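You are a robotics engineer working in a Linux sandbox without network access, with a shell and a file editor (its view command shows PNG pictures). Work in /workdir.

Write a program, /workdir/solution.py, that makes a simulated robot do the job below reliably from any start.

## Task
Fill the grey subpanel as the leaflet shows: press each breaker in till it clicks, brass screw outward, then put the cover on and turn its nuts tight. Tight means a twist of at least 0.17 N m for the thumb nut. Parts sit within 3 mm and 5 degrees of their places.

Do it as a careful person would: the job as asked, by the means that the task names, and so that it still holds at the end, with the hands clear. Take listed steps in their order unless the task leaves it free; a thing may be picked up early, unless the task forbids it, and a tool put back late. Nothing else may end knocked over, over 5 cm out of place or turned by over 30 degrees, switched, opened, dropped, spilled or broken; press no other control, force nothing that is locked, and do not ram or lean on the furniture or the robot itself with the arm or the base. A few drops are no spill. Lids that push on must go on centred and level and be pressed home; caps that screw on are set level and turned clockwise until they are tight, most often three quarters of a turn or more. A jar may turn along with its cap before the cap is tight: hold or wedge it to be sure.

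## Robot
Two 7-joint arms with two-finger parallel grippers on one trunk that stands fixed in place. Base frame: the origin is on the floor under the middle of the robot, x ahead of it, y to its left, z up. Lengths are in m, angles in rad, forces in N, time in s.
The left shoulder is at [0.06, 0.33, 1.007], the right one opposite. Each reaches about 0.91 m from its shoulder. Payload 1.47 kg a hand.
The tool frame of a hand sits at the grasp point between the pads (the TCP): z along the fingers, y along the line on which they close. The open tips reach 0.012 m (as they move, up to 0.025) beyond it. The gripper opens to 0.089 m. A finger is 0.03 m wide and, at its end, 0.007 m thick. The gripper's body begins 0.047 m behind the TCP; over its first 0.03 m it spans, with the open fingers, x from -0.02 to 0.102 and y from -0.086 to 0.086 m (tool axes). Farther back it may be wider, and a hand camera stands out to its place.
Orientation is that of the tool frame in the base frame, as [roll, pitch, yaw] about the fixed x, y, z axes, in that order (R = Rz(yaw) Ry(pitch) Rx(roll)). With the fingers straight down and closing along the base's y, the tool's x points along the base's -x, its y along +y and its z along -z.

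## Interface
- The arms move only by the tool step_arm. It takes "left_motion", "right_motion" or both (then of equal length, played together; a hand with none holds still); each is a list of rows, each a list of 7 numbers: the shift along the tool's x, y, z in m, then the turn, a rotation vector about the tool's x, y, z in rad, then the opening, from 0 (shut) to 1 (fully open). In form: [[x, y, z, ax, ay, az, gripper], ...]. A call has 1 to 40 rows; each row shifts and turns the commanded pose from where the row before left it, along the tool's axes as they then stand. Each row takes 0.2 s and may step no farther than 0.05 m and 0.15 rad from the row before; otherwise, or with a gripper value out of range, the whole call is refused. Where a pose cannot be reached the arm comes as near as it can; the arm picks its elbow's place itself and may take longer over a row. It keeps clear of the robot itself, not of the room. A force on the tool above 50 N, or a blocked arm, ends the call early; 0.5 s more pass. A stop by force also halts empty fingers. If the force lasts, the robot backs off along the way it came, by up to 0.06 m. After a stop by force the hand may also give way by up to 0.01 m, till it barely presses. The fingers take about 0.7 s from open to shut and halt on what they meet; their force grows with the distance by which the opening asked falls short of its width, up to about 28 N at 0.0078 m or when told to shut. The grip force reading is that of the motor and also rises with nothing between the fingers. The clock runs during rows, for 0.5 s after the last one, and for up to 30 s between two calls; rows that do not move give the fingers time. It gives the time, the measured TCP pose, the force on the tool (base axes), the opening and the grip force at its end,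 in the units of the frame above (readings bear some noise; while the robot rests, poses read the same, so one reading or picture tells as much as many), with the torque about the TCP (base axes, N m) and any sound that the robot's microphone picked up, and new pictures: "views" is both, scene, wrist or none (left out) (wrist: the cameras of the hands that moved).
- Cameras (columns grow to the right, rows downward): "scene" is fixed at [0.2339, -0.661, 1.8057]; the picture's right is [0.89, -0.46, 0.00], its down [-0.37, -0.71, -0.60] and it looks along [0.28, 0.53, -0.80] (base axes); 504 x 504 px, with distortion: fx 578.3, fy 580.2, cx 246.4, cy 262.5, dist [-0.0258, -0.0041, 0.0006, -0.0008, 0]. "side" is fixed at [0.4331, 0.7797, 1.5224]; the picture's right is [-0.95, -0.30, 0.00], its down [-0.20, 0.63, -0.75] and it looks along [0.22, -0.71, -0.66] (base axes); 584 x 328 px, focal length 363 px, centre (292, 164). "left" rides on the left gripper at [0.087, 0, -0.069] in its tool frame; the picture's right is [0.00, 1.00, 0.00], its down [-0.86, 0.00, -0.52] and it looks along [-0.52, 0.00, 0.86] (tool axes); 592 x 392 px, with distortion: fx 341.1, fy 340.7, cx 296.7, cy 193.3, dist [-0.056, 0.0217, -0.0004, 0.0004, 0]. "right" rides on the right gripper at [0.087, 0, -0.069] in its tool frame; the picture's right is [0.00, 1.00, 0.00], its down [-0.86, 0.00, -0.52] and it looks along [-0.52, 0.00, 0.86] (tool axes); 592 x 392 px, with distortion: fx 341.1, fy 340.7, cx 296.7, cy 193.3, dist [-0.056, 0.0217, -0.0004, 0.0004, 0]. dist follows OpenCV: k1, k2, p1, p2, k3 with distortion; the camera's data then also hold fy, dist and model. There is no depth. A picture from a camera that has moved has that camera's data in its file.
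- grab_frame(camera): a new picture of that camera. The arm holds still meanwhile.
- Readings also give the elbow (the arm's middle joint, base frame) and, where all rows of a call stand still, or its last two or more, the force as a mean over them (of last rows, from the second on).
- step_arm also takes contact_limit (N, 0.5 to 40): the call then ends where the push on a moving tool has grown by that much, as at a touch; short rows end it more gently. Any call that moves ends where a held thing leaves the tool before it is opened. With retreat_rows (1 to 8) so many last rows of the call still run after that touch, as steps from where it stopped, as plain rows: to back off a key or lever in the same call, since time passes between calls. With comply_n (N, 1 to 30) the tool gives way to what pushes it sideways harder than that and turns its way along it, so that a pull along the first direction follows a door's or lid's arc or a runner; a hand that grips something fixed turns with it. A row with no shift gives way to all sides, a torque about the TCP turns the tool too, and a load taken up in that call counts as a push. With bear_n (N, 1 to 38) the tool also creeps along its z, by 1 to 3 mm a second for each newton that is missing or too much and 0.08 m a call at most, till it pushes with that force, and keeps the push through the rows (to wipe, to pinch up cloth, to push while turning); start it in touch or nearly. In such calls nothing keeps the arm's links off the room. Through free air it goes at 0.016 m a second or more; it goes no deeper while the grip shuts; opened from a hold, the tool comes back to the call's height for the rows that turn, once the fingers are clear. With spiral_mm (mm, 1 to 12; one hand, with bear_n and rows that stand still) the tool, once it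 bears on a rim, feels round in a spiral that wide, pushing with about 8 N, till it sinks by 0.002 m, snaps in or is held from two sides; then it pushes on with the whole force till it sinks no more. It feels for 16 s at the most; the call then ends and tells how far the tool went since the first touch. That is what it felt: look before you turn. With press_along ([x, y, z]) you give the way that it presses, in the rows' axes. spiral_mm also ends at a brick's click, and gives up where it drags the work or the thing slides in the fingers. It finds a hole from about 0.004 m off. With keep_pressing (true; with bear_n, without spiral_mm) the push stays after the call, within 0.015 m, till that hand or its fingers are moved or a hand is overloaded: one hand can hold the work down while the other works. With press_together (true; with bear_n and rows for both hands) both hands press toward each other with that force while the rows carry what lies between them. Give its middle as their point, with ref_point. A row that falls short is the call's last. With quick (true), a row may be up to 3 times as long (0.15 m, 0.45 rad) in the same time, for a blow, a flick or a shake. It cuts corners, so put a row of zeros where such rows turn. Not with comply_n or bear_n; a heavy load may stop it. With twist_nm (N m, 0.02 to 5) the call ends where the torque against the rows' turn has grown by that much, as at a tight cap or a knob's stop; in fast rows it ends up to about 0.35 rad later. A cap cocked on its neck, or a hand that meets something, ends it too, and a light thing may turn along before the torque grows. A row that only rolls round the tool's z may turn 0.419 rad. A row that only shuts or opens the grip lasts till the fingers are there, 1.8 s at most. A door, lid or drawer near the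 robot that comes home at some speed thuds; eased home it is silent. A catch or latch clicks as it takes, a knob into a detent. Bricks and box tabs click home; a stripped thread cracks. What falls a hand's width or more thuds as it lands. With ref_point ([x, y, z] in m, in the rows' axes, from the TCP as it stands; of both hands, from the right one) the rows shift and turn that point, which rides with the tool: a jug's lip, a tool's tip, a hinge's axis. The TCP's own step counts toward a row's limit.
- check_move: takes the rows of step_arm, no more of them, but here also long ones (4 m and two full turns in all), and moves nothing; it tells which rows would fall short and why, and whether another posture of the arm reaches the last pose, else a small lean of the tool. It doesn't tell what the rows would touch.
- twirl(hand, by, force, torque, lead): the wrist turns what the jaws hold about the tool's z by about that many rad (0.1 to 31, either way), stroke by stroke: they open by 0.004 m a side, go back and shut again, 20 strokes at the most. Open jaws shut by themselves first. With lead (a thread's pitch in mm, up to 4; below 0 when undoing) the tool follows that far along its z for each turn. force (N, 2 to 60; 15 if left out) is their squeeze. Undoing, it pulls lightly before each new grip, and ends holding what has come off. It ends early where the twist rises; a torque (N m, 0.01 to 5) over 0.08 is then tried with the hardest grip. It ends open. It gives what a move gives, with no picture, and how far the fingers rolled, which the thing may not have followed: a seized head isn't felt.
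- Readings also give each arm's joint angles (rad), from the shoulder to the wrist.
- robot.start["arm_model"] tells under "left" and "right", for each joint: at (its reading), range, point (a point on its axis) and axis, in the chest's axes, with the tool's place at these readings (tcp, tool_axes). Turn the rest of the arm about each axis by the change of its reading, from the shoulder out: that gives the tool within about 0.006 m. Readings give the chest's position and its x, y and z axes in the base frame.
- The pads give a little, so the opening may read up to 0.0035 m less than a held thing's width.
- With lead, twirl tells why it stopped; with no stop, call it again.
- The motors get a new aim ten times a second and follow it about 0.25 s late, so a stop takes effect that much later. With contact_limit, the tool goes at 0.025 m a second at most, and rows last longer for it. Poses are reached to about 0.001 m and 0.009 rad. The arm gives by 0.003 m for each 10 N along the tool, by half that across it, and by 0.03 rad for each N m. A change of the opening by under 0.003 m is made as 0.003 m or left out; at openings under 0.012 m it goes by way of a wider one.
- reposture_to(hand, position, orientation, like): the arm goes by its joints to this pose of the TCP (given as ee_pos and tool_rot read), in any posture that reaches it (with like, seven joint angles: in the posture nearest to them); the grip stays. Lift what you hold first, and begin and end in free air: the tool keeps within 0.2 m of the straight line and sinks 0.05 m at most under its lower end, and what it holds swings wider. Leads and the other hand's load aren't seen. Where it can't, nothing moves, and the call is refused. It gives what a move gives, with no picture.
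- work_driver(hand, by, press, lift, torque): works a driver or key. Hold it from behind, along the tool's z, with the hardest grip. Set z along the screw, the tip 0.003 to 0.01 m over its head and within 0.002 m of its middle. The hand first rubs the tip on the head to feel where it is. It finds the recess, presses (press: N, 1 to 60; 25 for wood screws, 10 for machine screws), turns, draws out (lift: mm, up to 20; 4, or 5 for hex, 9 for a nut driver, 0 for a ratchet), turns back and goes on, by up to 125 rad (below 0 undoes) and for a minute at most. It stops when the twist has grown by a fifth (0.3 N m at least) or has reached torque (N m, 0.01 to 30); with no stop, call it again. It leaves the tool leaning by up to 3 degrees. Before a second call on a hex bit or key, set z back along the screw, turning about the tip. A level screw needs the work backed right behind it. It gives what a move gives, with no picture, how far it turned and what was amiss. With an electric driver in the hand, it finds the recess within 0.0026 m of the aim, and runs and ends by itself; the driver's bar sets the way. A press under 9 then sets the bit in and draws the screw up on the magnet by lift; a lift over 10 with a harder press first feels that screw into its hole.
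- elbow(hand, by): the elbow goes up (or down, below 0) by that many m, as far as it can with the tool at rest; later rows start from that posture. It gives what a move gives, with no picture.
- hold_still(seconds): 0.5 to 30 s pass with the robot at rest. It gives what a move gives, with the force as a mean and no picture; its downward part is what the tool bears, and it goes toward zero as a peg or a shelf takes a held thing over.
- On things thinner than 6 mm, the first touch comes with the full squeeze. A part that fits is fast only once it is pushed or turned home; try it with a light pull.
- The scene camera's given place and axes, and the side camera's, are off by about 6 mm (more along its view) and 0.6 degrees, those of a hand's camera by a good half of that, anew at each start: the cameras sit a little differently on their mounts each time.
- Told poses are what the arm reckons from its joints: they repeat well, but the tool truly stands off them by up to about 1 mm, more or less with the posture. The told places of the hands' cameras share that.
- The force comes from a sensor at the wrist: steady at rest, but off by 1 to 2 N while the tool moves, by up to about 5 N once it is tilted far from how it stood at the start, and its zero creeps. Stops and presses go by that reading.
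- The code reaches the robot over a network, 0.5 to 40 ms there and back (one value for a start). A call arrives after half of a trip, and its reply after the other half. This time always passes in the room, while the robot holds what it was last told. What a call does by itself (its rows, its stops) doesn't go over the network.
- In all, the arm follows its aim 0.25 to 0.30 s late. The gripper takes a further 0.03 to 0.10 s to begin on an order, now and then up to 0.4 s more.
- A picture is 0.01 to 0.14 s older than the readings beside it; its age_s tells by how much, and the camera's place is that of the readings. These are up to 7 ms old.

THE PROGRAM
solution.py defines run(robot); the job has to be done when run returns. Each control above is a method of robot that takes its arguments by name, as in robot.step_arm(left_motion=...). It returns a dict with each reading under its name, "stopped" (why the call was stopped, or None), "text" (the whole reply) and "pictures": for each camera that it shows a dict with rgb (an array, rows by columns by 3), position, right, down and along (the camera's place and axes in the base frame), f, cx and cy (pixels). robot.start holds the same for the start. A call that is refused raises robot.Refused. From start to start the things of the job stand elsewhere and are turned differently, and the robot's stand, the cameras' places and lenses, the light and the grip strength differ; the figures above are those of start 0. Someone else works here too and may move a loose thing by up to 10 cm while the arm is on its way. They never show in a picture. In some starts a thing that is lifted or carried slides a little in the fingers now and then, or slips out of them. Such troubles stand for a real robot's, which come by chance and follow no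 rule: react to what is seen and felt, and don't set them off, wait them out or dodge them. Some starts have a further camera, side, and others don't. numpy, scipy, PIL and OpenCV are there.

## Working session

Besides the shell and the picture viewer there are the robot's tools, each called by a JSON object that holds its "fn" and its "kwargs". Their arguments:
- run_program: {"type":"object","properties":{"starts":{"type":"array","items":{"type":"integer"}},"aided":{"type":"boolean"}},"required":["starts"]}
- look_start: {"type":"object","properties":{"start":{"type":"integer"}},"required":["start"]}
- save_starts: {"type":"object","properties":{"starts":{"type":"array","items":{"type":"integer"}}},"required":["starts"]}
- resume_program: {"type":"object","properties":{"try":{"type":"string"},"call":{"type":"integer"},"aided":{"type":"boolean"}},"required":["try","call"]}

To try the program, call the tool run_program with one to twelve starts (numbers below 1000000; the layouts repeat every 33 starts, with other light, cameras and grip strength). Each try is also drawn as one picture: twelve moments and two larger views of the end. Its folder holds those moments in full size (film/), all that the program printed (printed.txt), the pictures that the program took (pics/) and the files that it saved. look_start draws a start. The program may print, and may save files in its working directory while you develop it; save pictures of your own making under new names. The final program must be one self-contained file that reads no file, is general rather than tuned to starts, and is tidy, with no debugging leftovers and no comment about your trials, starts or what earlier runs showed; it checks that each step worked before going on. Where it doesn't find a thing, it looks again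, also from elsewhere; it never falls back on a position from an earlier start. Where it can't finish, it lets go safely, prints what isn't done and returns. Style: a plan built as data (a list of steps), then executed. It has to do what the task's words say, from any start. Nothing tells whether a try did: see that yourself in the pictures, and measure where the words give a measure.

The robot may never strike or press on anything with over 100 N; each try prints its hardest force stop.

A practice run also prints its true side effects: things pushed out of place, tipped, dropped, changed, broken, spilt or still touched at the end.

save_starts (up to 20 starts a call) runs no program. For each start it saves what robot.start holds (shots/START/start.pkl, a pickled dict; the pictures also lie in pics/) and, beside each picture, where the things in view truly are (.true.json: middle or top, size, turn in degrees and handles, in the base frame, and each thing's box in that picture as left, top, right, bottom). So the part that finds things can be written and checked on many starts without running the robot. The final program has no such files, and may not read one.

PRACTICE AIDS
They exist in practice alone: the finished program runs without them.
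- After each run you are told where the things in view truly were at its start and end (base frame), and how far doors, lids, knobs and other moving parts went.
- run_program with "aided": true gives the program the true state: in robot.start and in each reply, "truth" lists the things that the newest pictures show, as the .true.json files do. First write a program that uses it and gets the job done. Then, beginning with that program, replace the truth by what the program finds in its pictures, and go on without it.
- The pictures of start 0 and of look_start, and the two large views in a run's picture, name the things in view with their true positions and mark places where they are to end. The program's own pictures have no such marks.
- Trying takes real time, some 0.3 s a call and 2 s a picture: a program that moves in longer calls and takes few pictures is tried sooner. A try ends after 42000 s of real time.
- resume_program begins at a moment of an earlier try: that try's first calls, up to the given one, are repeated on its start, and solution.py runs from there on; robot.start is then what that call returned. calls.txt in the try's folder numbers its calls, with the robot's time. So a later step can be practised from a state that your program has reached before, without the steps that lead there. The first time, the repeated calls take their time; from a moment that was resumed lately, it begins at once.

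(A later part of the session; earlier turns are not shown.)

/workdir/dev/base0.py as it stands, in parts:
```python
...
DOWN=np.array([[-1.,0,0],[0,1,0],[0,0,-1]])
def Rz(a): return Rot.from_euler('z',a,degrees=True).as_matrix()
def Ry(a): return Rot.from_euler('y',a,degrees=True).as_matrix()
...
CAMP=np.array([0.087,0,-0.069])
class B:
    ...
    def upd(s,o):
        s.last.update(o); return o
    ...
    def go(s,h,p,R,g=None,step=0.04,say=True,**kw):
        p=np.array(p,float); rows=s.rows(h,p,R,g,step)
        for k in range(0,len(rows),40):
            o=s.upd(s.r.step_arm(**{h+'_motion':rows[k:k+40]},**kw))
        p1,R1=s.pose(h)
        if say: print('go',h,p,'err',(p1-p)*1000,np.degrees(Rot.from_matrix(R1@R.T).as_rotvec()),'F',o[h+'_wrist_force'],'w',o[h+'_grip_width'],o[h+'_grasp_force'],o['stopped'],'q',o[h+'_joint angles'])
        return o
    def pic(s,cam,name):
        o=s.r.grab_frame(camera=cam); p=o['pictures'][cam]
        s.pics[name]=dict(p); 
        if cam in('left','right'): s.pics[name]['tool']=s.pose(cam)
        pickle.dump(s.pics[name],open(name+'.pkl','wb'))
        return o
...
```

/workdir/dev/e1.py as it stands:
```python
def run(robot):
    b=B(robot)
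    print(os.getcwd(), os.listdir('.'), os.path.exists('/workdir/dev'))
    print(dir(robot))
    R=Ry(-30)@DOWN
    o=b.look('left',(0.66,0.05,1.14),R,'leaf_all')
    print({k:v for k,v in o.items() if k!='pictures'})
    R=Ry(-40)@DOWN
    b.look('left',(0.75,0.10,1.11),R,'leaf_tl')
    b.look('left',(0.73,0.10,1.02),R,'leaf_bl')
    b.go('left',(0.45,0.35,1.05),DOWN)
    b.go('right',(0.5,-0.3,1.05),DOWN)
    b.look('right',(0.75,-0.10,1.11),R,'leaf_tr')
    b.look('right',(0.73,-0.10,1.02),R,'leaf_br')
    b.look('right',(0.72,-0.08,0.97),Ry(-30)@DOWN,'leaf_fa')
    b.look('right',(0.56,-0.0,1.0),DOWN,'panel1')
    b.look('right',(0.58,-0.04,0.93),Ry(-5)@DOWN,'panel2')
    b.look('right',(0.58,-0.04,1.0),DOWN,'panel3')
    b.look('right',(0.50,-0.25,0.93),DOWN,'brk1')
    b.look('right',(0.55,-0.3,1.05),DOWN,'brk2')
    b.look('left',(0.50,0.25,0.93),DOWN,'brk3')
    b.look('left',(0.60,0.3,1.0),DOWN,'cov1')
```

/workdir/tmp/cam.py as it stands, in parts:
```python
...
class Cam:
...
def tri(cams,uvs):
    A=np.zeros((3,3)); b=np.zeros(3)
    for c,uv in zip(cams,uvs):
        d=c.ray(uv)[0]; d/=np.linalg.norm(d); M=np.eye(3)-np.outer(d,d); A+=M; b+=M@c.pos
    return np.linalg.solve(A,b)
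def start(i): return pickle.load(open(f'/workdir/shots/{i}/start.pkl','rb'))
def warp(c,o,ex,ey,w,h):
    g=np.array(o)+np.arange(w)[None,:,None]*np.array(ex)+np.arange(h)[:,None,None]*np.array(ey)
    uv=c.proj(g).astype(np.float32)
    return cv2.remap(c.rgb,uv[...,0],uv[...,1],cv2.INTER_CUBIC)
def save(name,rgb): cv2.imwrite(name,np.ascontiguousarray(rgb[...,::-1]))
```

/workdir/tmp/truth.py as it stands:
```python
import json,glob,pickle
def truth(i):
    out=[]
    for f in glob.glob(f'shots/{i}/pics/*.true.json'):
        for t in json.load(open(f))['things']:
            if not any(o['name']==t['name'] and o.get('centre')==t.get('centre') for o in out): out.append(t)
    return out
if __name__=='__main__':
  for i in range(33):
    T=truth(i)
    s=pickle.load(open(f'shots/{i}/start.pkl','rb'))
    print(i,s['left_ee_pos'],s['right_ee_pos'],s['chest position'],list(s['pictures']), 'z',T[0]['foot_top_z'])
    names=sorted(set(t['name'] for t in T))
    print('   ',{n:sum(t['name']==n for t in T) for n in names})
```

View /workdir/tmp/a.png

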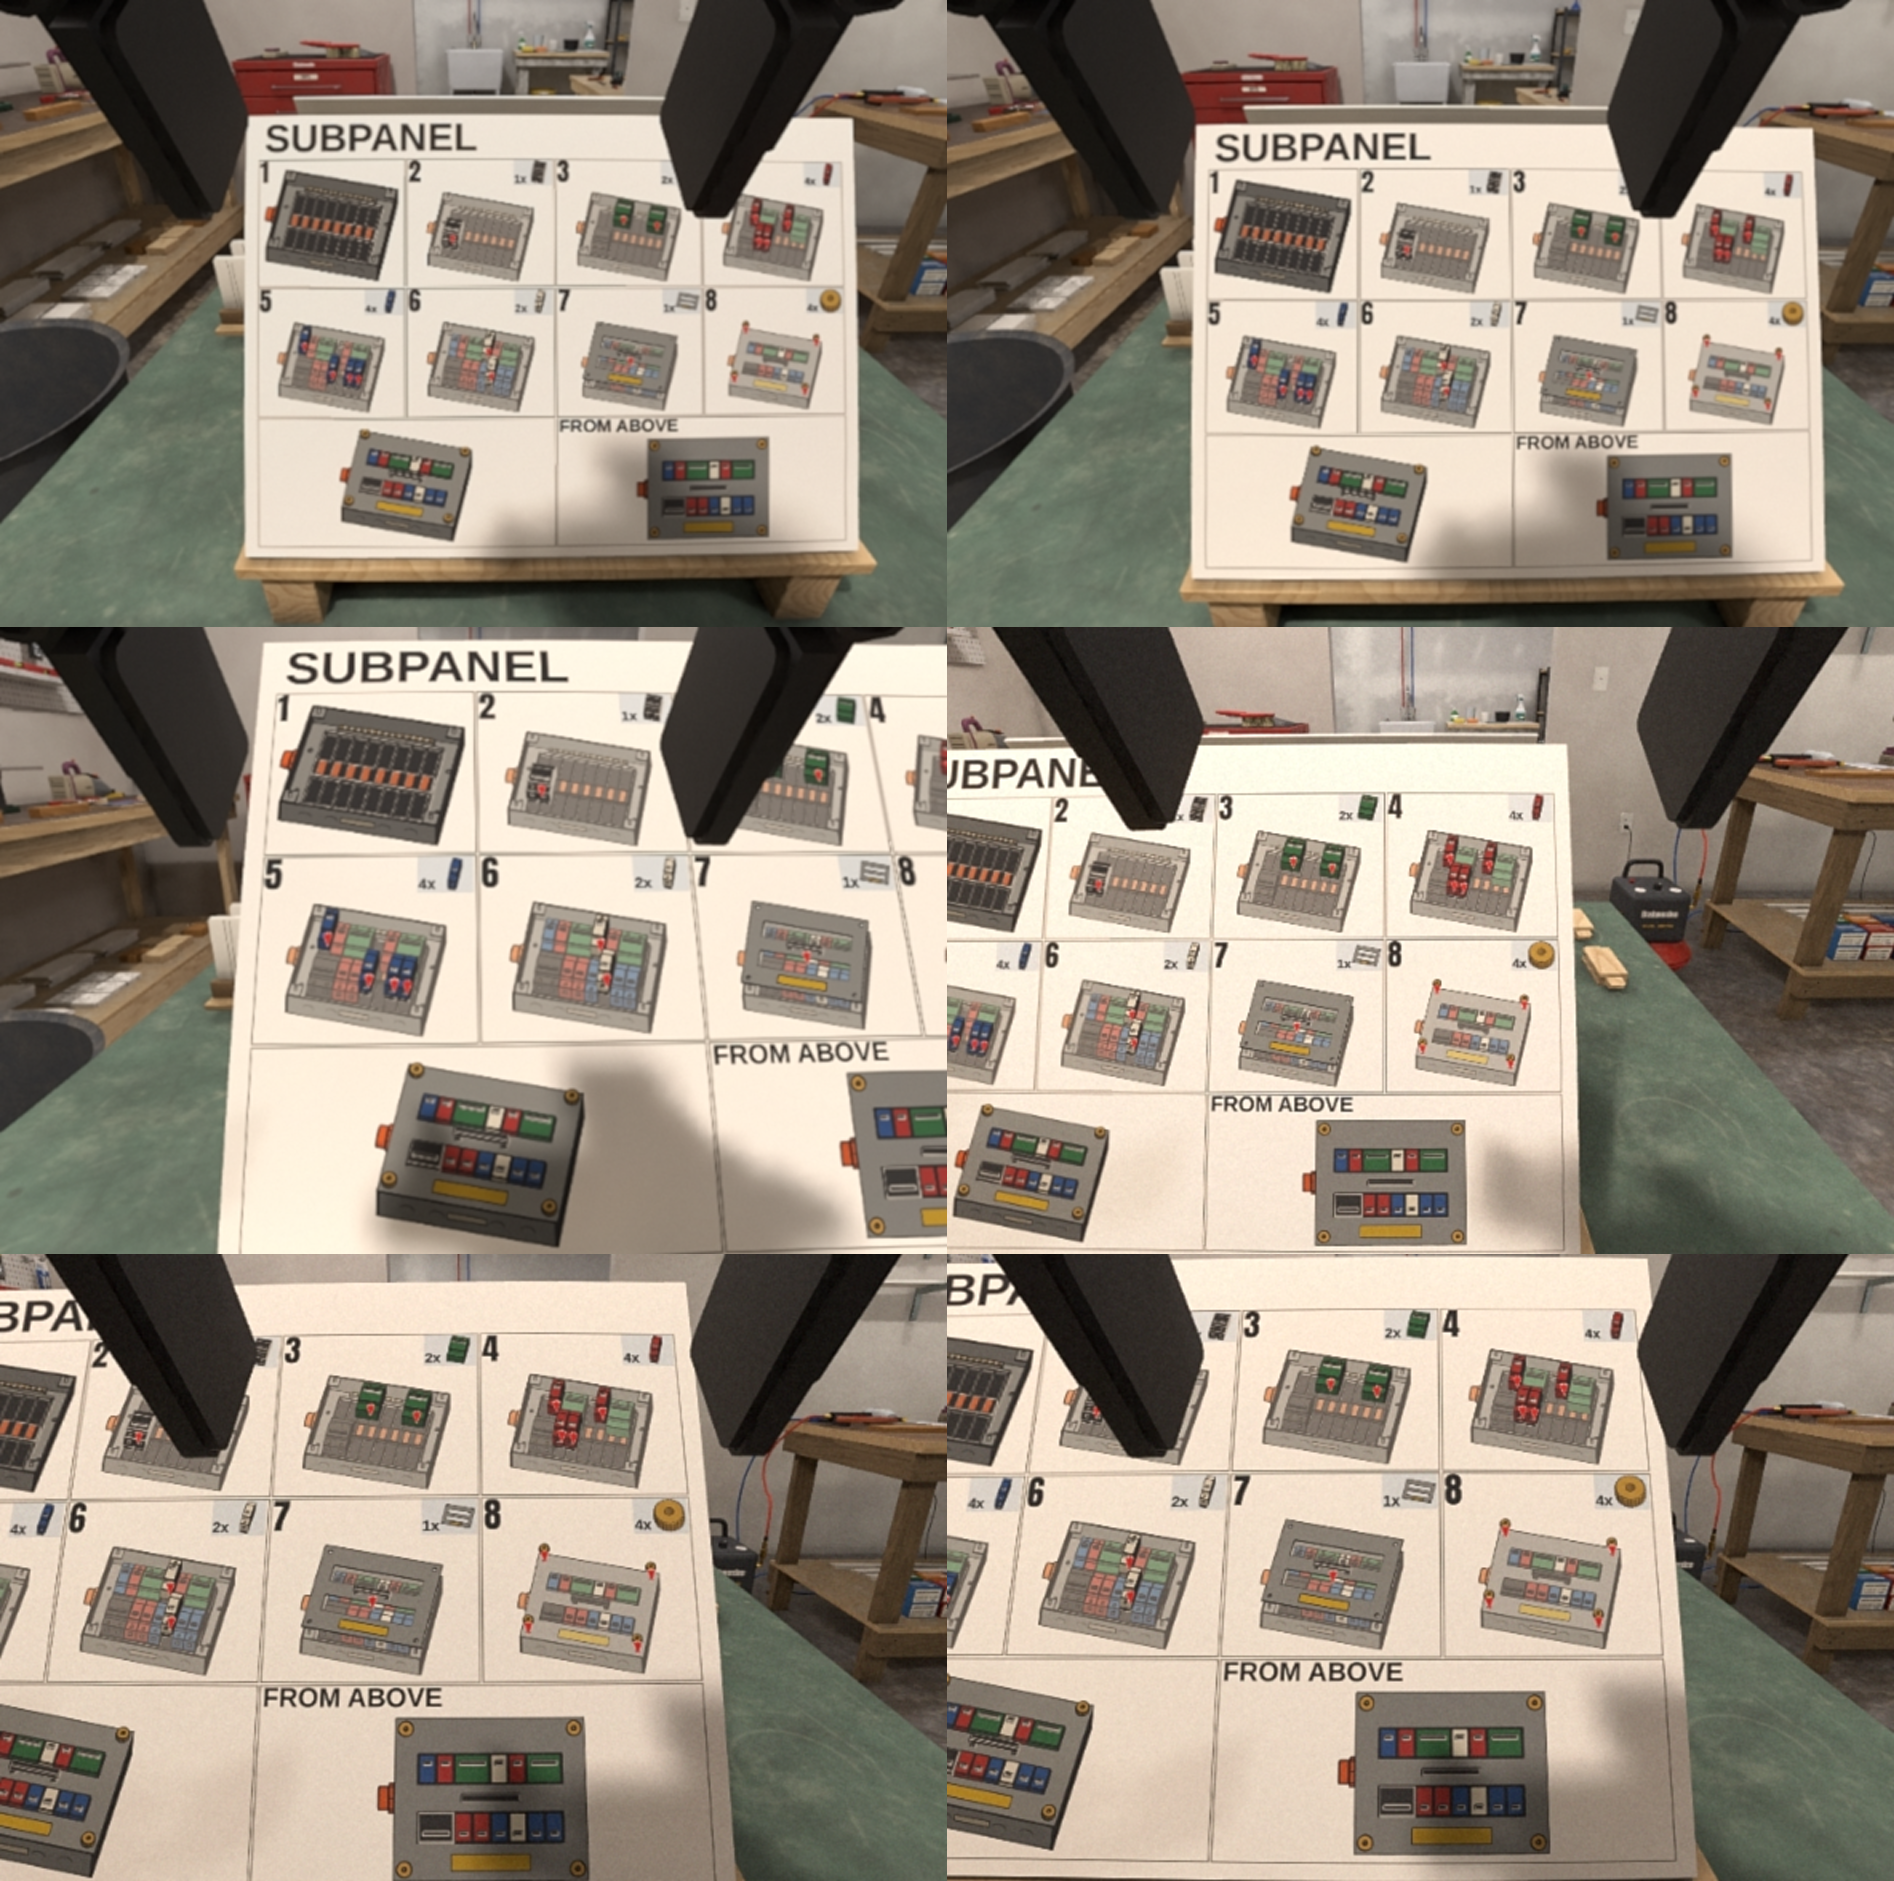

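View /workdir/tmp/b.png

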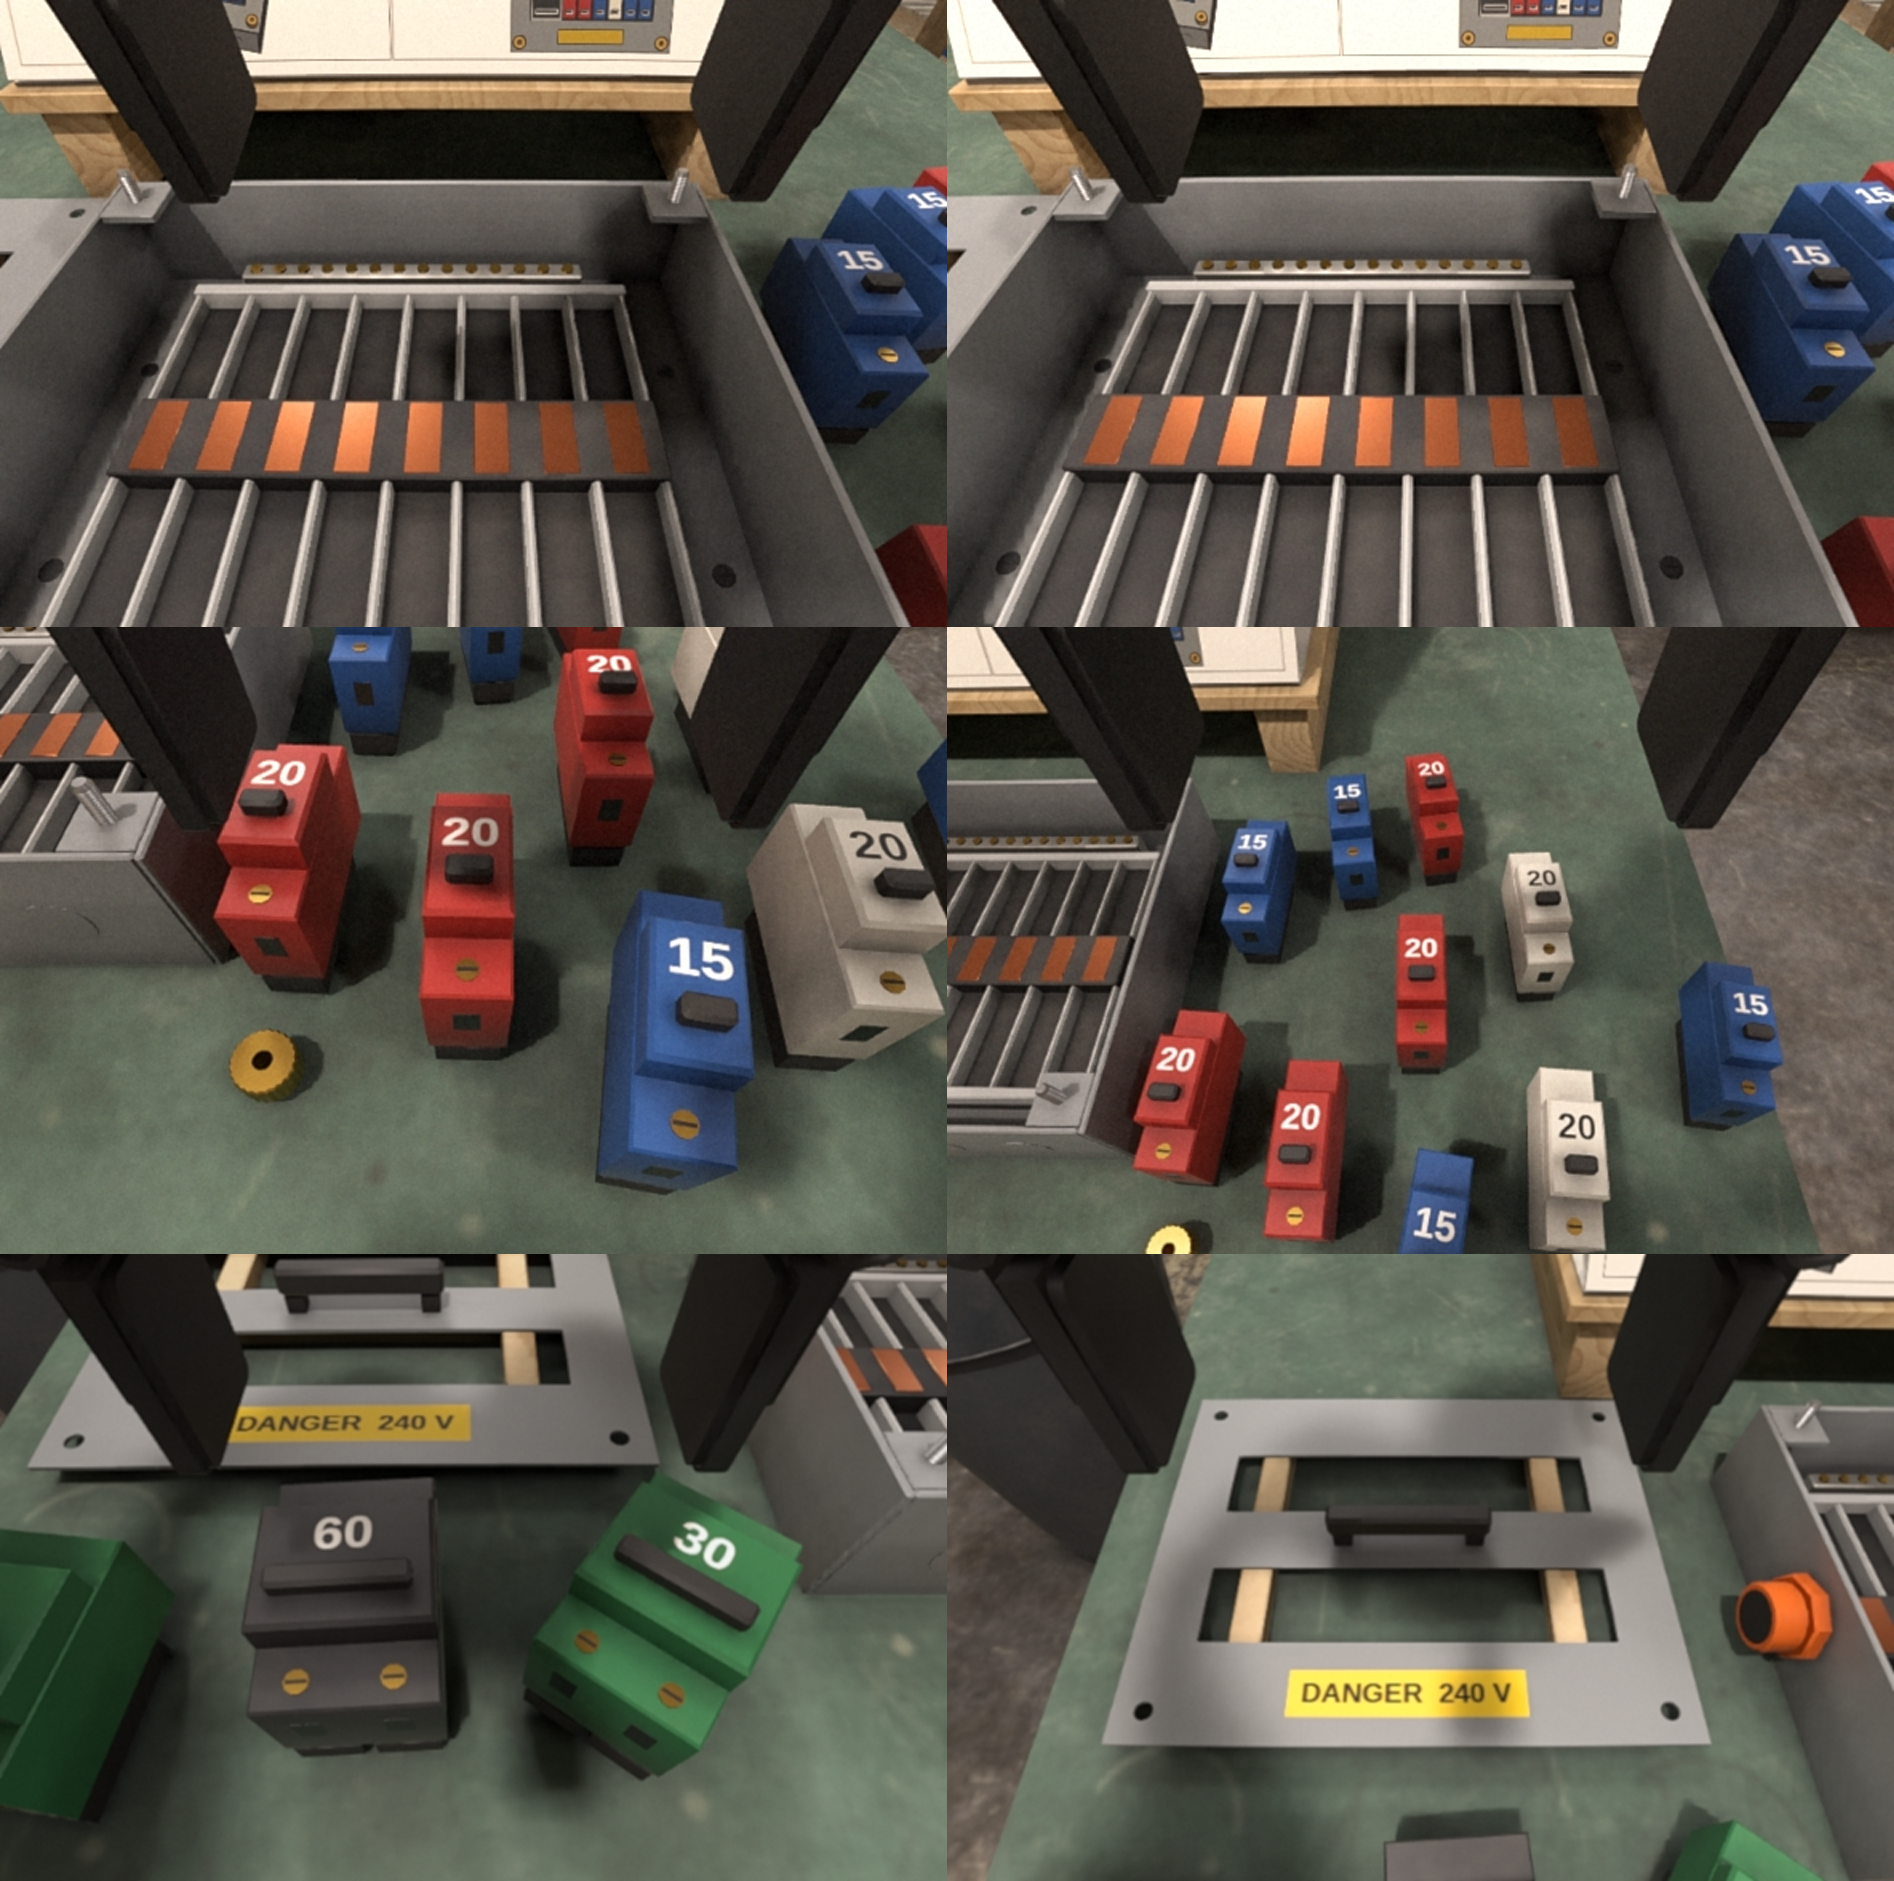

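```bash
cd /workdir/tmp; python3 - <<'E'
from cam import *
import glob
d='/workdir/runs/004_start0/'
def L(n): return Cam(pickle.load(open(d+n+'.pkl','rb')))
def U(x,y,col,row): return (591-((x-947*col)+.5)/1.6+.5, 391-((y-627*row)+.5)/1.6+.5)
# corners of the 'from above' picture
a,b,c=L('leaf_all'),L('leaf_tr'),L('leaf_fa')
P=[tri([a,b,c],[U(*p,0,0),U(*q,1,1),U(*r,1,2)]) for p,q,r in [((648,437),(1316,1120),(1356,1692)),((769,437),(1464,1120),(1544,1692)),((648,539),(1315,1244),(1354,1853))]]
print(P)
ex=(P[1]-P[0]); ey=(P[2]-P[0]); print(np.linalg.norm(ex),np.linalg.norm(ey),np.degrees(np.arctan2(ey[2],ey[0])))
ims=[]
for i in range(33):
    s=start(i)
    c=Cam(s['pictures']['scene'])
    im=warp(c,P[0]-ex*0.45-ey*0.45,ex/110,ey/90,210,170).copy()
    cv2.putText(im,str(i),(3,14),0,0.5,(255,0,0)); ims.append(im)
ims+=[ims[0]*0]*2
save('a.png',np.vstack([np.hstack(ims[r*7:r*7+7]) for r in range(5)]))
import os; os.chdir('/workdir')
from truth import truth
def poly(t):
    c=np.array(t['centre'][:2]); a=np.radians(t['yaw']); R=np.array([[np.cos(a),-np.sin(a)],[np.sin(a),np.cos(a)]])
    return c,R,np.array(t['size'][:2])/2
out=[]
for i in range(33):
    T=[t for t in truth(i) if 'breaker' in t['name']]
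    g=[]
    for t in T:
        c,R,h=poly(t); best=1
        for u in T:
            if u is t: continue
            c2,R2,h2=poly(u)
            pts=np.array([[sx*h2[0],sy] for sx in(-1,1) for sy in np.linspace(-h2[1],h2[1],39)])@R2.T+c2
            q=(pts-c)@R
            m=np.abs(q[:,1])<0.018
            if m.any(): best=min(best,(np.abs(q[m,0])-h[0]).min())
        g.append(best)
    out.append(np.sort(np.array(g)*1000)[:4].round().astype(int).tolist())
print(out)
E
```

```text
[array([ 0.93965195, -0.06949076,  0.88457731]), array([ 0.94226665, -0.15750817,  0.8824646 ]), array([ 0.90387104, -0.06998999,  0.8227415 ])]
0.08808158500493556 0.07144361241014302 -120.05555710623132Traceback (most recent call last):
  File "<stdin>", line 20, in <module>
ModuleNotFoundError: No module named 'truth'
```

View /workdir/tmp/a.png

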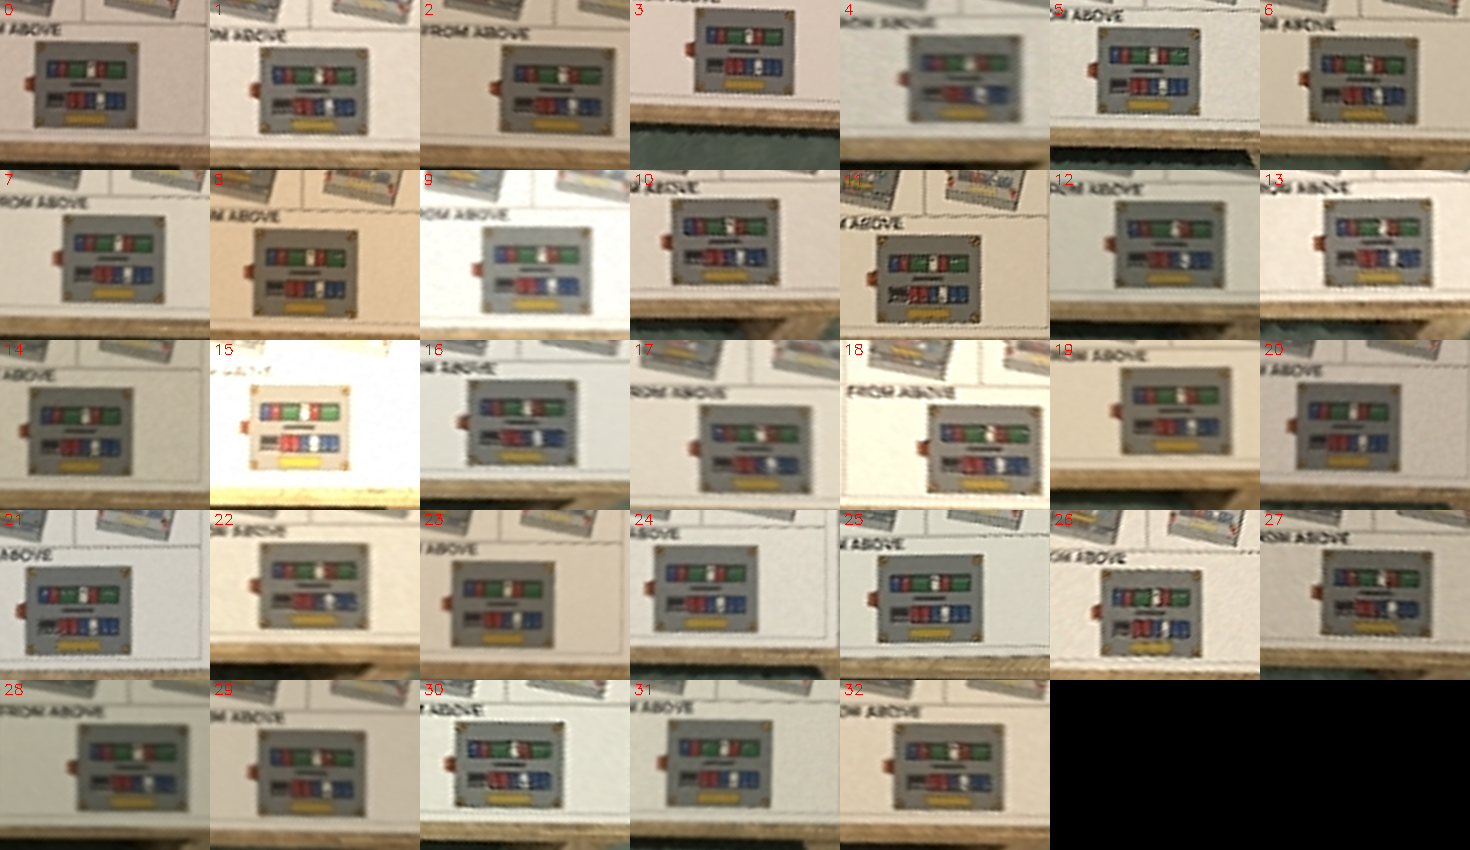

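```bash
cd /workdir; cat > dev/kin0.py <<'E'
class Kin:
    def __init__(s,robot_start,h):
        m=robot_start['arm_model'][h]
        C=np.array(robot_start['chest axes']).T; c=np.array(robot_start['chest position'])
        s.at=np.array(m['at']); s.lo,s.hi=np.array(m['range']).T
        s.pt=np.array(m['point'])@C.T+c; ax=np.array(m['axis'])@C.T; s.ax=ax/np.linalg.norm(ax,axis=1)[:,None]
        s.tcp=C@np.array(m['tcp'])+c; u,_,vt=np.linalg.svd(C@np.array(m['tool_axes']).T); s.R0=u@vt
        s.h=h
    def fk(s,q):
        Rs=Rot.from_rotvec(s.ax*(np.asarray(q)-s.at)[:,None]).as_matrix()
        R=np.eye(3); t=np.zeros(3); P=np.zeros((7,3)); A=np.zeros((7,3))
        for i in range(7):
            P[i]=R@s.pt[i]+t; A[i]=R@s.ax[i]
            t=t+R@(s.pt[i]-Rs[i]@s.pt[i]); R=R@Rs[i]
        return R@s.tcp+t,R@s.R0,P,A
    def ik(s,p,R,q0,rest=None,it=60):
        q=np.array(q0,float)
        for k in range(it):
            p1,R1,P,A=s.fk(q)
            e=np.r_[p-p1,0.3*Rot.from_matrix(R@R1.T).as_rotvec()]
            J=np.vstack([np.cross(A,p1-P).T,0.3*A.T])
            Ji=J.T@np.linalg.inv(J@J.T+1e-4*np.eye(6))
            dq=Ji@e
            if k<it-15:
                g=np.zeros(7); g[2]=-q[2]*0.3
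                dq+=(np.eye(7)-np.linalg.pinv(J)@J)@g
            dq*=min(1,0.4/max(np.abs(dq).max(),1e-9))
            q=np.clip(q+dq,s.lo+0.03,s.hi-0.03); q[3]=max(q[3],0.4)
        p1,R1,_,_=s.fk(q)
        return q,np.linalg.norm(p1-p)+0.3*Rot.from_matrix(R@R1.T).magnitude()
    def solve(s,p,R):
        best=None
        sg=1 if s.h=='right' else -1
        az=np.arctan2(p[1]-s.pt[0][1],p[0]-s.pt[0][0]); ax=np.arctan2(R[1,0],R[0,0])
        q7=(az-ax+np.pi)%(2*np.pi)-np.pi
        q,e=s.ik(p,R,[sg*az,0.6,0,1.3,0,1.2,np.clip(sg*q7,-2.9,2.9)])
        return q,e
def tool(heading,lean):
    """tool x towards heading (deg), the wrist leaning back from it by lean"""
    return Rz(heading)@Ry(-lean)@np.array([[1.,0,0],[0,-1,0],[0,0,-1]])
E
cat dev/base0.py dev/kin0.py > tmp/lib.py; PYTHONPATH=tmp python3 - <<'E'
from lib import *
from cam import start
from truth import truth
def poly(t):
    c=np.array(t['centre'][:2]); a=np.radians(t['yaw']); R=np.array([[np.cos(a),-np.sin(a)],[np.sin(a),np.cos(a)]])
    return c,R,np.array(t['size'][:2])/2
out=[]
for i in range(33):
    T=[t for t in truth(i) if 'breaker' in t['name']]
    g=[]
    for t in T:
        c,R,h=poly(t); best=1
        for u in T:
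            if u is t: continue
            c2,R2,h2=poly(u)
            pts=np.array([[sx*h2[0],sy] for sx in(-1,1) for sy in np.linspace(-h2[1],h2[1],39)])@R2.T+c2
            q=(pts-c)@R
            m=np.abs(q[:,1])<0.018
            if m.any(): best=min(best,(np.abs(q[m,0])-h[0]).min())
        g.append(best)
    out.append(np.sort(np.array(g)*1000)[:4].round().astype(int).tolist())
print(out)
s=start(0)
K={h:Kin(s,h) for h in('left','right')}
for h in K:
    k=K[h]; p,R,P,A=k.fk(np.zeros(7)); print(h,p,R,P,A,sep='\n')
print(K['left'].fk([0.524, 0.857, -0.374, 0.962, 0.07, 0.691, -2.813])[0], K['right'].fk([-1.913, -1.496, 1.372, 1.827, 1.445, 1.74, 2.522])[0])
for h,p in [('right',(0.765,0.09,0.83)),('right',(0.765,0.09,0.90)),('right',(0.765,-0.013,0.83)),('left',(0.765,-0.076,0.83)),('left',(0.81,0.115,0.83)),('right',(0.84,-0.3,0.82)),('right',(0.665,0.04,0.83)),('right',(0.56,-0.3,0.82))]:
    for t in (0,10,20,30,35,40,45):
        q,e=K[h].solve(np.array(p),tool(0,t))
        if e<0.002: print(h,p,t,q)
E
```

```text
Traceback (most recent call last):
  File "<stdin>", line 1, in <module>
  File "/workdir/tmp/lib.py", line 1, in <module>
    import numpy as np, cv2, pickle, os, time
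ModuleNotFoundError: No module named 'cv2'
```

```bash
cd /workdir; echo $PYTHONPATH; PYTHONPATH=$PYTHONPATH:tmp python3 - <<'E'
from lib import *
from cam import start
from truth import truth
def poly(t):
    c=np.array(t['centre'][:2]); a=np.radians(t['yaw']); R=np.array([[np.cos(a),-np.sin(a)],[np.sin(a),np.cos(a)]])
    return c,R,np.array(t['size'][:2])/2
out=[]
for i in range(33):
    T=[t for t in truth(i) if 'breaker' in t['name']]
    g=[]
    for t in T:
        c,R,h=poly(t); best=1
        for u in T:
            if u is t: continue
            c2,R2,h2=poly(u)
            pts=np.array([[sx*h2[0],sy] for sx in(-1,1) for sy in np.linspace(-h2[1],h2[1],39)])@R2.T+c2
            q=(pts-c)@R
            m=np.abs(q[:,1])<0.018
            if m.any(): best=min(best,(np.abs(q[m,0])-h[0]).min())
        g.append(best)
    out.append(np.sort(np.array(g)*1000)[:4].round().astype(int).tolist())
print(out)
s=start(0)
K={h:Kin(s,h) for h in('left','right')}
for h in K:
    k=K[h]; p,R,P,A=k.fk(np.zeros(7)); print(h,p,R.ravel(),P.ravel(),A.ravel().round(2),sep='\n')
print(K['left'].fk([0.524, 0.857, -0.374, 0.962, 0.07, 0.691, -2.813])[0], K['right'].fk([-1.913, -1.496, 1.372, 1.827, 1.445, 1.74, 2.522])[0])
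for h,p in [('right',(0.765,0.09,0.83)),('right',(0.765,0.09,0.90)),('right',(0.765,-0.013,0.83)),('left',(0.765,-0.076,0.83)),('left',(0.81,0.115,0.83)),('right',(0.84,-0.3,0.82)),('right',(0.665,0.04,0.83)),('right',(0.56,-0.3,0.82))]:
    for t in (0,10,20,30,35,40,45):
        q,e=K[h].solve(np.array(p),tool(0,t))
        if e<0.002: print(h,p,t,q.round(2))
E
```

```text
[[27, 28, 29, 30], [25, 29, 32, 32], [23, 24, 25, 27], [21, 21, 22, 24], [15, 18, 19, 20], [17, 22, 22, 23], [23, 25, 25, 26], [17, 18, 22, 28], [16, 19, 28, 31], [19, 21, 34, 34], [25, 27, 29, 32], [22, 24, 25, 32], [18, 19, 22, 24], [18, 21, 22, 22], [24, 24, 26, 26], [18, 21, 28, 33], [26, 33, 41, 41], [16, 16, 28, 29], [33, 34, 35, 35], [21, 23, 24, 26], [22, 22, 29, 29], [17, 18, 30, 31], [17, 18, 25, 29], [23, 24, 24, 24], [24, 25, 28, 29], [20, 20, 35, 44], [16, 23, 24, 28], [21, 22, 23, 26], [17, 17, 21, 33], [17, 31, 32, 37], [22, 23, 23, 23], [22, 24, 24, 25], [20, 21, 37, 40]]
left
[-0.0412  0.3301  1.8892]
[-1.     -0.0005 -0.0001  0.0005 -1.     -0.0001 -0.0001 -0.0001  1.    ]
[ 0.0599  0.3301  1.0069  0.0599  0.3301  1.0069  0.06    0.33    1.2999  0.1124  0.3301  1.2999  0.0349  0.3301  1.6424  0.0349  0.3301  1.6424 -0.0412
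  0.3301  1.7394]
[ 0.  0. -1.  0.  1.  0.  0. -0. -1.  0.  1.  0.  0.  0. -1.  0.  1.  0.  0.  0. -1.]
right
[-0.0415 -0.3299  1.8894]
[-1.     -0.0005 -0.0001  0.0005 -1.     -0.     -0.0001 -0.      1.    ]
[ 0.0597 -0.3299  1.0069  0.0597 -0.3299  1.0069  0.0596 -0.3299  1.2999  0.1121 -0.3299  1.2999  0.0346 -0.3299  1.6425  0.0346 -0.3299  1.6425 -0.0414
 -0.3299  1.7396]
[ 0.  0.  1.  0.  1.  0.  0. -0.  1.  0.  1. -0. -0. -0.  1.  0.  1.  0. -0. -0.  1.]
[0.8406 0.0994 1.0225] [ 0.5868 -0.249   0.8607]
right (0.765, 0.09, 0.83) 30 [ 0.6   1.34 -0.    0.47 -0.36  0.92  0.76]
right (0.765, 0.09, 0.83) 35 [ 0.6   1.19 -0.    0.78 -0.52  0.71  0.92]
right (0.765, 0.09, 0.83) 40 [ 0.6   1.13 -0.    0.91 -0.69  0.6   1.08]
right (0.765, 0.09, 0.83) 45 [ 0.6   1.1  -0.    0.99 -0.89  0.53  1.26]
right (0.765, 0.09, 0.9) 35 [ 0.61  1.11 -0.    0.74 -0.46  0.83  0.84]
right (0.765, 0.09, 0.9) 40 [ 0.61  1.03 -0.    0.91 -0.61  0.69  0.98]
right (0.765, 0.09, 0.9) 45 [ 0.61  0.99 -0.    1.01 -0.78  0.6   1.14]
right (0.765, -0.013, 0.83) 20 [ 0.46  1.05 -0.    0.94 -0.2   0.85  0.57]
right (0.765, -0.013, 0.83) 30 [ 0.46  0.94 -0.    1.21 -0.43  0.56  0.77]
right (0.765, -0.013, 0.83) 35 [ 0.46  0.91 -0.01  1.29 -0.6   0.45  0.94]
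right (0.765, -0.013, 0.83) 40 [ 0.45  0.89 -0.01  1.34 -0.83  0.37  1.15]
right (0.765, -0.013, 0.83) 45 [ 0.45  0.89 -0.02  1.37 -1.1   0.33  1.4 ]
left (0.765, -0.076, 0.83) 30 [ 0.58  1.21 -0.    0.72 -0.39  0.81  0.79]
left (0.765, -0.076, 0.83) 35 [ 0.58  1.13 -0.    0.89 -0.53  0.66  0.93]
left (0.765, -0.076, 0.83) 40 [ 0.58  1.09 -0.    1.   -0.71  0.56  1.09]
left (0.765, -0.076, 0.83) 45 [ 0.58  1.06 -0.01  1.06 -0.92  0.5   1.29]
left (0.81, 0.115, 0.83) 20 [ 0.3   1.07 -0.    0.9  -0.14  0.84  0.38]
left (0.81, 0.115, 0.83) 30 [ 0.3   0.95 -0.    1.21 -0.31  0.5   0.53]
left (0.81, 0.115, 0.83) 35 [ 0.3   0.92 -0.01  1.3  -0.45  0.37  0.67]
left (0.81, 0.115, 0.83) 40 [ 0.3   0.9  -0.04  1.36 -0.66  0.25  0.88]
left (0.81, 0.115, 0.83) 45 [ 0.32  0.9  -0.1   1.38 -0.91  0.16  1.15]
right (0.84, -0.3, 0.82) 20 [ 0.04  1.07 -0.    0.94 -0.02  0.78  0.05]
right (0.84, -0.3, 0.82) 30 [ 0.04  0.95 -0.    1.25 -0.05  0.42  0.08]
right (0.84, -0.3, 0.82) 35 [ 0.04  0.93 -0.01  1.35 -0.07  0.26  0.1 ]
right (0.84, -0.3, 0.82) 40 [ 0.05  0.92 -0.02  1.42 -0.1   0.1   0.14]
right (0.84, -0.3, 0.82) 45 [ 0.08  0.92 -0.06  1.48 -0.07 -0.05  0.13]
right (0.665, 0.04, 0.83) 0 [ 0.55  1.08  0.    0.78 -0.    1.28  0.55]
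right (0.665, 0.04, 0.83) 10 [ 0.57  0.88 -0.    1.18 -0.12  0.94  0.64]
right (0.665, 0.04, 0.83) 20 [ 0.59  0.78 -0.    1.41 -0.31  0.68  0.8 ]
right (0.665, 0.04, 0.83) 30 [ 0.59  0.72 -0.    1.56 -0.62  0.49  1.09]
right (0.665, 0.04, 0.83) 35 [ 0.59  0.71 -0.01  1.6  -0.84  0.44  1.29]
right (0.665, 0.04, 0.83) 40 [ 0.59  0.71 -0.01  1.62 -1.08  0.41  1.52]
right (0.665, 0.04, 0.83) 45 [ 0.59  0.7  -0.    1.64 -1.32  0.42  1.74]
right (0.56, -0.3, 0.82) 0 [0.06 0.31 0.   2.1  0.   0.73 0.06]
right (0.56, -0.3, 0.82) 10 [ 0.06  0.23 -0.    2.28 -0.02  0.46  0.08]
right (0.56, -0.3, 0.82) 20 [ 0.05  0.19 -0.    2.43 -0.1   0.17  0.15]
right (0.56, -0.3, 0.82) 30 [ 0.29  0.21 -0.2   2.55  0.11 -0.13 -0.  ]
right (0.56, -0.3, 0.82) 35 [ 0.15  0.23 -0.01  2.59  0.26 -0.3  -0.14]
right (0.56, -0.3, 0.82) 40 [ 0.12  0.27 -0.    2.63  0.18 -0.46 -0.06]
right (0.56, -0.3, 0.82) 45 [ 0.12  0.33 -0.    2.66  0.14 -0.63 -0.03]
```

```bash
cd /workdir; cat > dev/e2.py <<'E'
CAMA=np.array([-0.52,0,0.855])
def run(robot):
    b=B(robot); K={h:Kin(robot.start,h) for h in('left','right')}
    def rep(h,p,R):
        q,e=K[h].solve(np.array(p),R)
        o=b.upd(robot.reposture_to(hand=h,position=list(map(float,p)),orientation=Rot.from_matrix(R).as_euler('xyz').tolist(),like=q.tolist()))
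        print('rep',h,e,q,o[h+'_joint angles'],o['clock'],o['text'][:200].replace('\n',' | '))
    def view(h,name,at,heading,lean,d):
        R=tool(heading,lean); cam=np.array(at)-R@CAMA*d; p=cam-R@CAMP
        q,e=K[h].solve(p,R)
        if e>0.001 or p[2]<0.85: print('skip',name,e,p); return
        b.go(h,p,R); b.pic(h,name)
    b.go('left',(0.45,0.35,1.05),DOWN)
    rep('left',(0.55,0.35,1.0),tool(0,15))
    rep('right',(0.55,-0.35,1.0),tool(0,15))
    h='right'; n=0
    for at,hd,ln,d in [((0.715,-0.02,0.76),0,31,0.26),((0.715,-0.02,0.76),30,31,0.24),((0.715,-0.0,0.76),0,45,0.22),((0.68,-0.04,0.76),-45,25,0.22),((0.68,-0.04,0.76),80,25,0.24),((0.66,-0.04,0.76),10,15,0.22),((0.715,-0.05,0.76),20,55,0.25),((0.75,-0.05,0.76),0,35,0.21),((0.62,-0.1,0.76),-90,10,0.22),
        ((0.62,-0.25,0.78),0,25,0.19),((0.62,-0.25,0.78),-70,5,0.2),((0.62,-0.25,0.78),70,5,0.2),((0.657,-0.46,0.78),-90,-10,0.19),((0.657,-0.46,0.78),-99,-25,0.24),((0.60,-0.36,0.78),0,0,0.2),((0.60,-0.32,0.78),140,0,0.2),((0.70,-0.32,0.78),0,31,0.28)]:
        view(h,'r%02d'%n,at,hd,ln,d); n+=1
    b.go(h,(0.55,-0.35,1.0),tool(0,15))
    h='left'; n=0
    for at,hd,ln,d in [((0.715,0.02,0.76),0,31,0.26),((0.715,0.02,0.76),-30,31,0.24),((0.715,0.0,0.76),0,45,0.22),((0.68,0.04,0.76),45,25,0.22),((0.68,0.04,0.76),-80,25,0.24),((0.56,0.04,0.75),-10,15,0.21),((0.79,0.10,0.8),-10,40,0.17),
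        ((0.58,0.28,0.78),0,20,0.2),((0.58,0.28,0.78),70,5,0.2),((0.58,0.28,0.78),-70,5,0.2),((0.58,0.28,0.78),140,0,0.2),((0.77,0.3,0.76),0,31,0.27),((0.77,0.3,0.76),0,55,0.25),((0.72,0.3,0.76),80,20,0.25),((0.72,0.3,0.76),-80,20,0.25),((0.74,0.3,0.76),0,15,0.24)]:
        view(h,'l%02d'%n,at,hd,ln,d); n+=1
E
cat dev/base0.py dev/kin0.py dev/e2.py > solution.py
```

```text
(no output)
```

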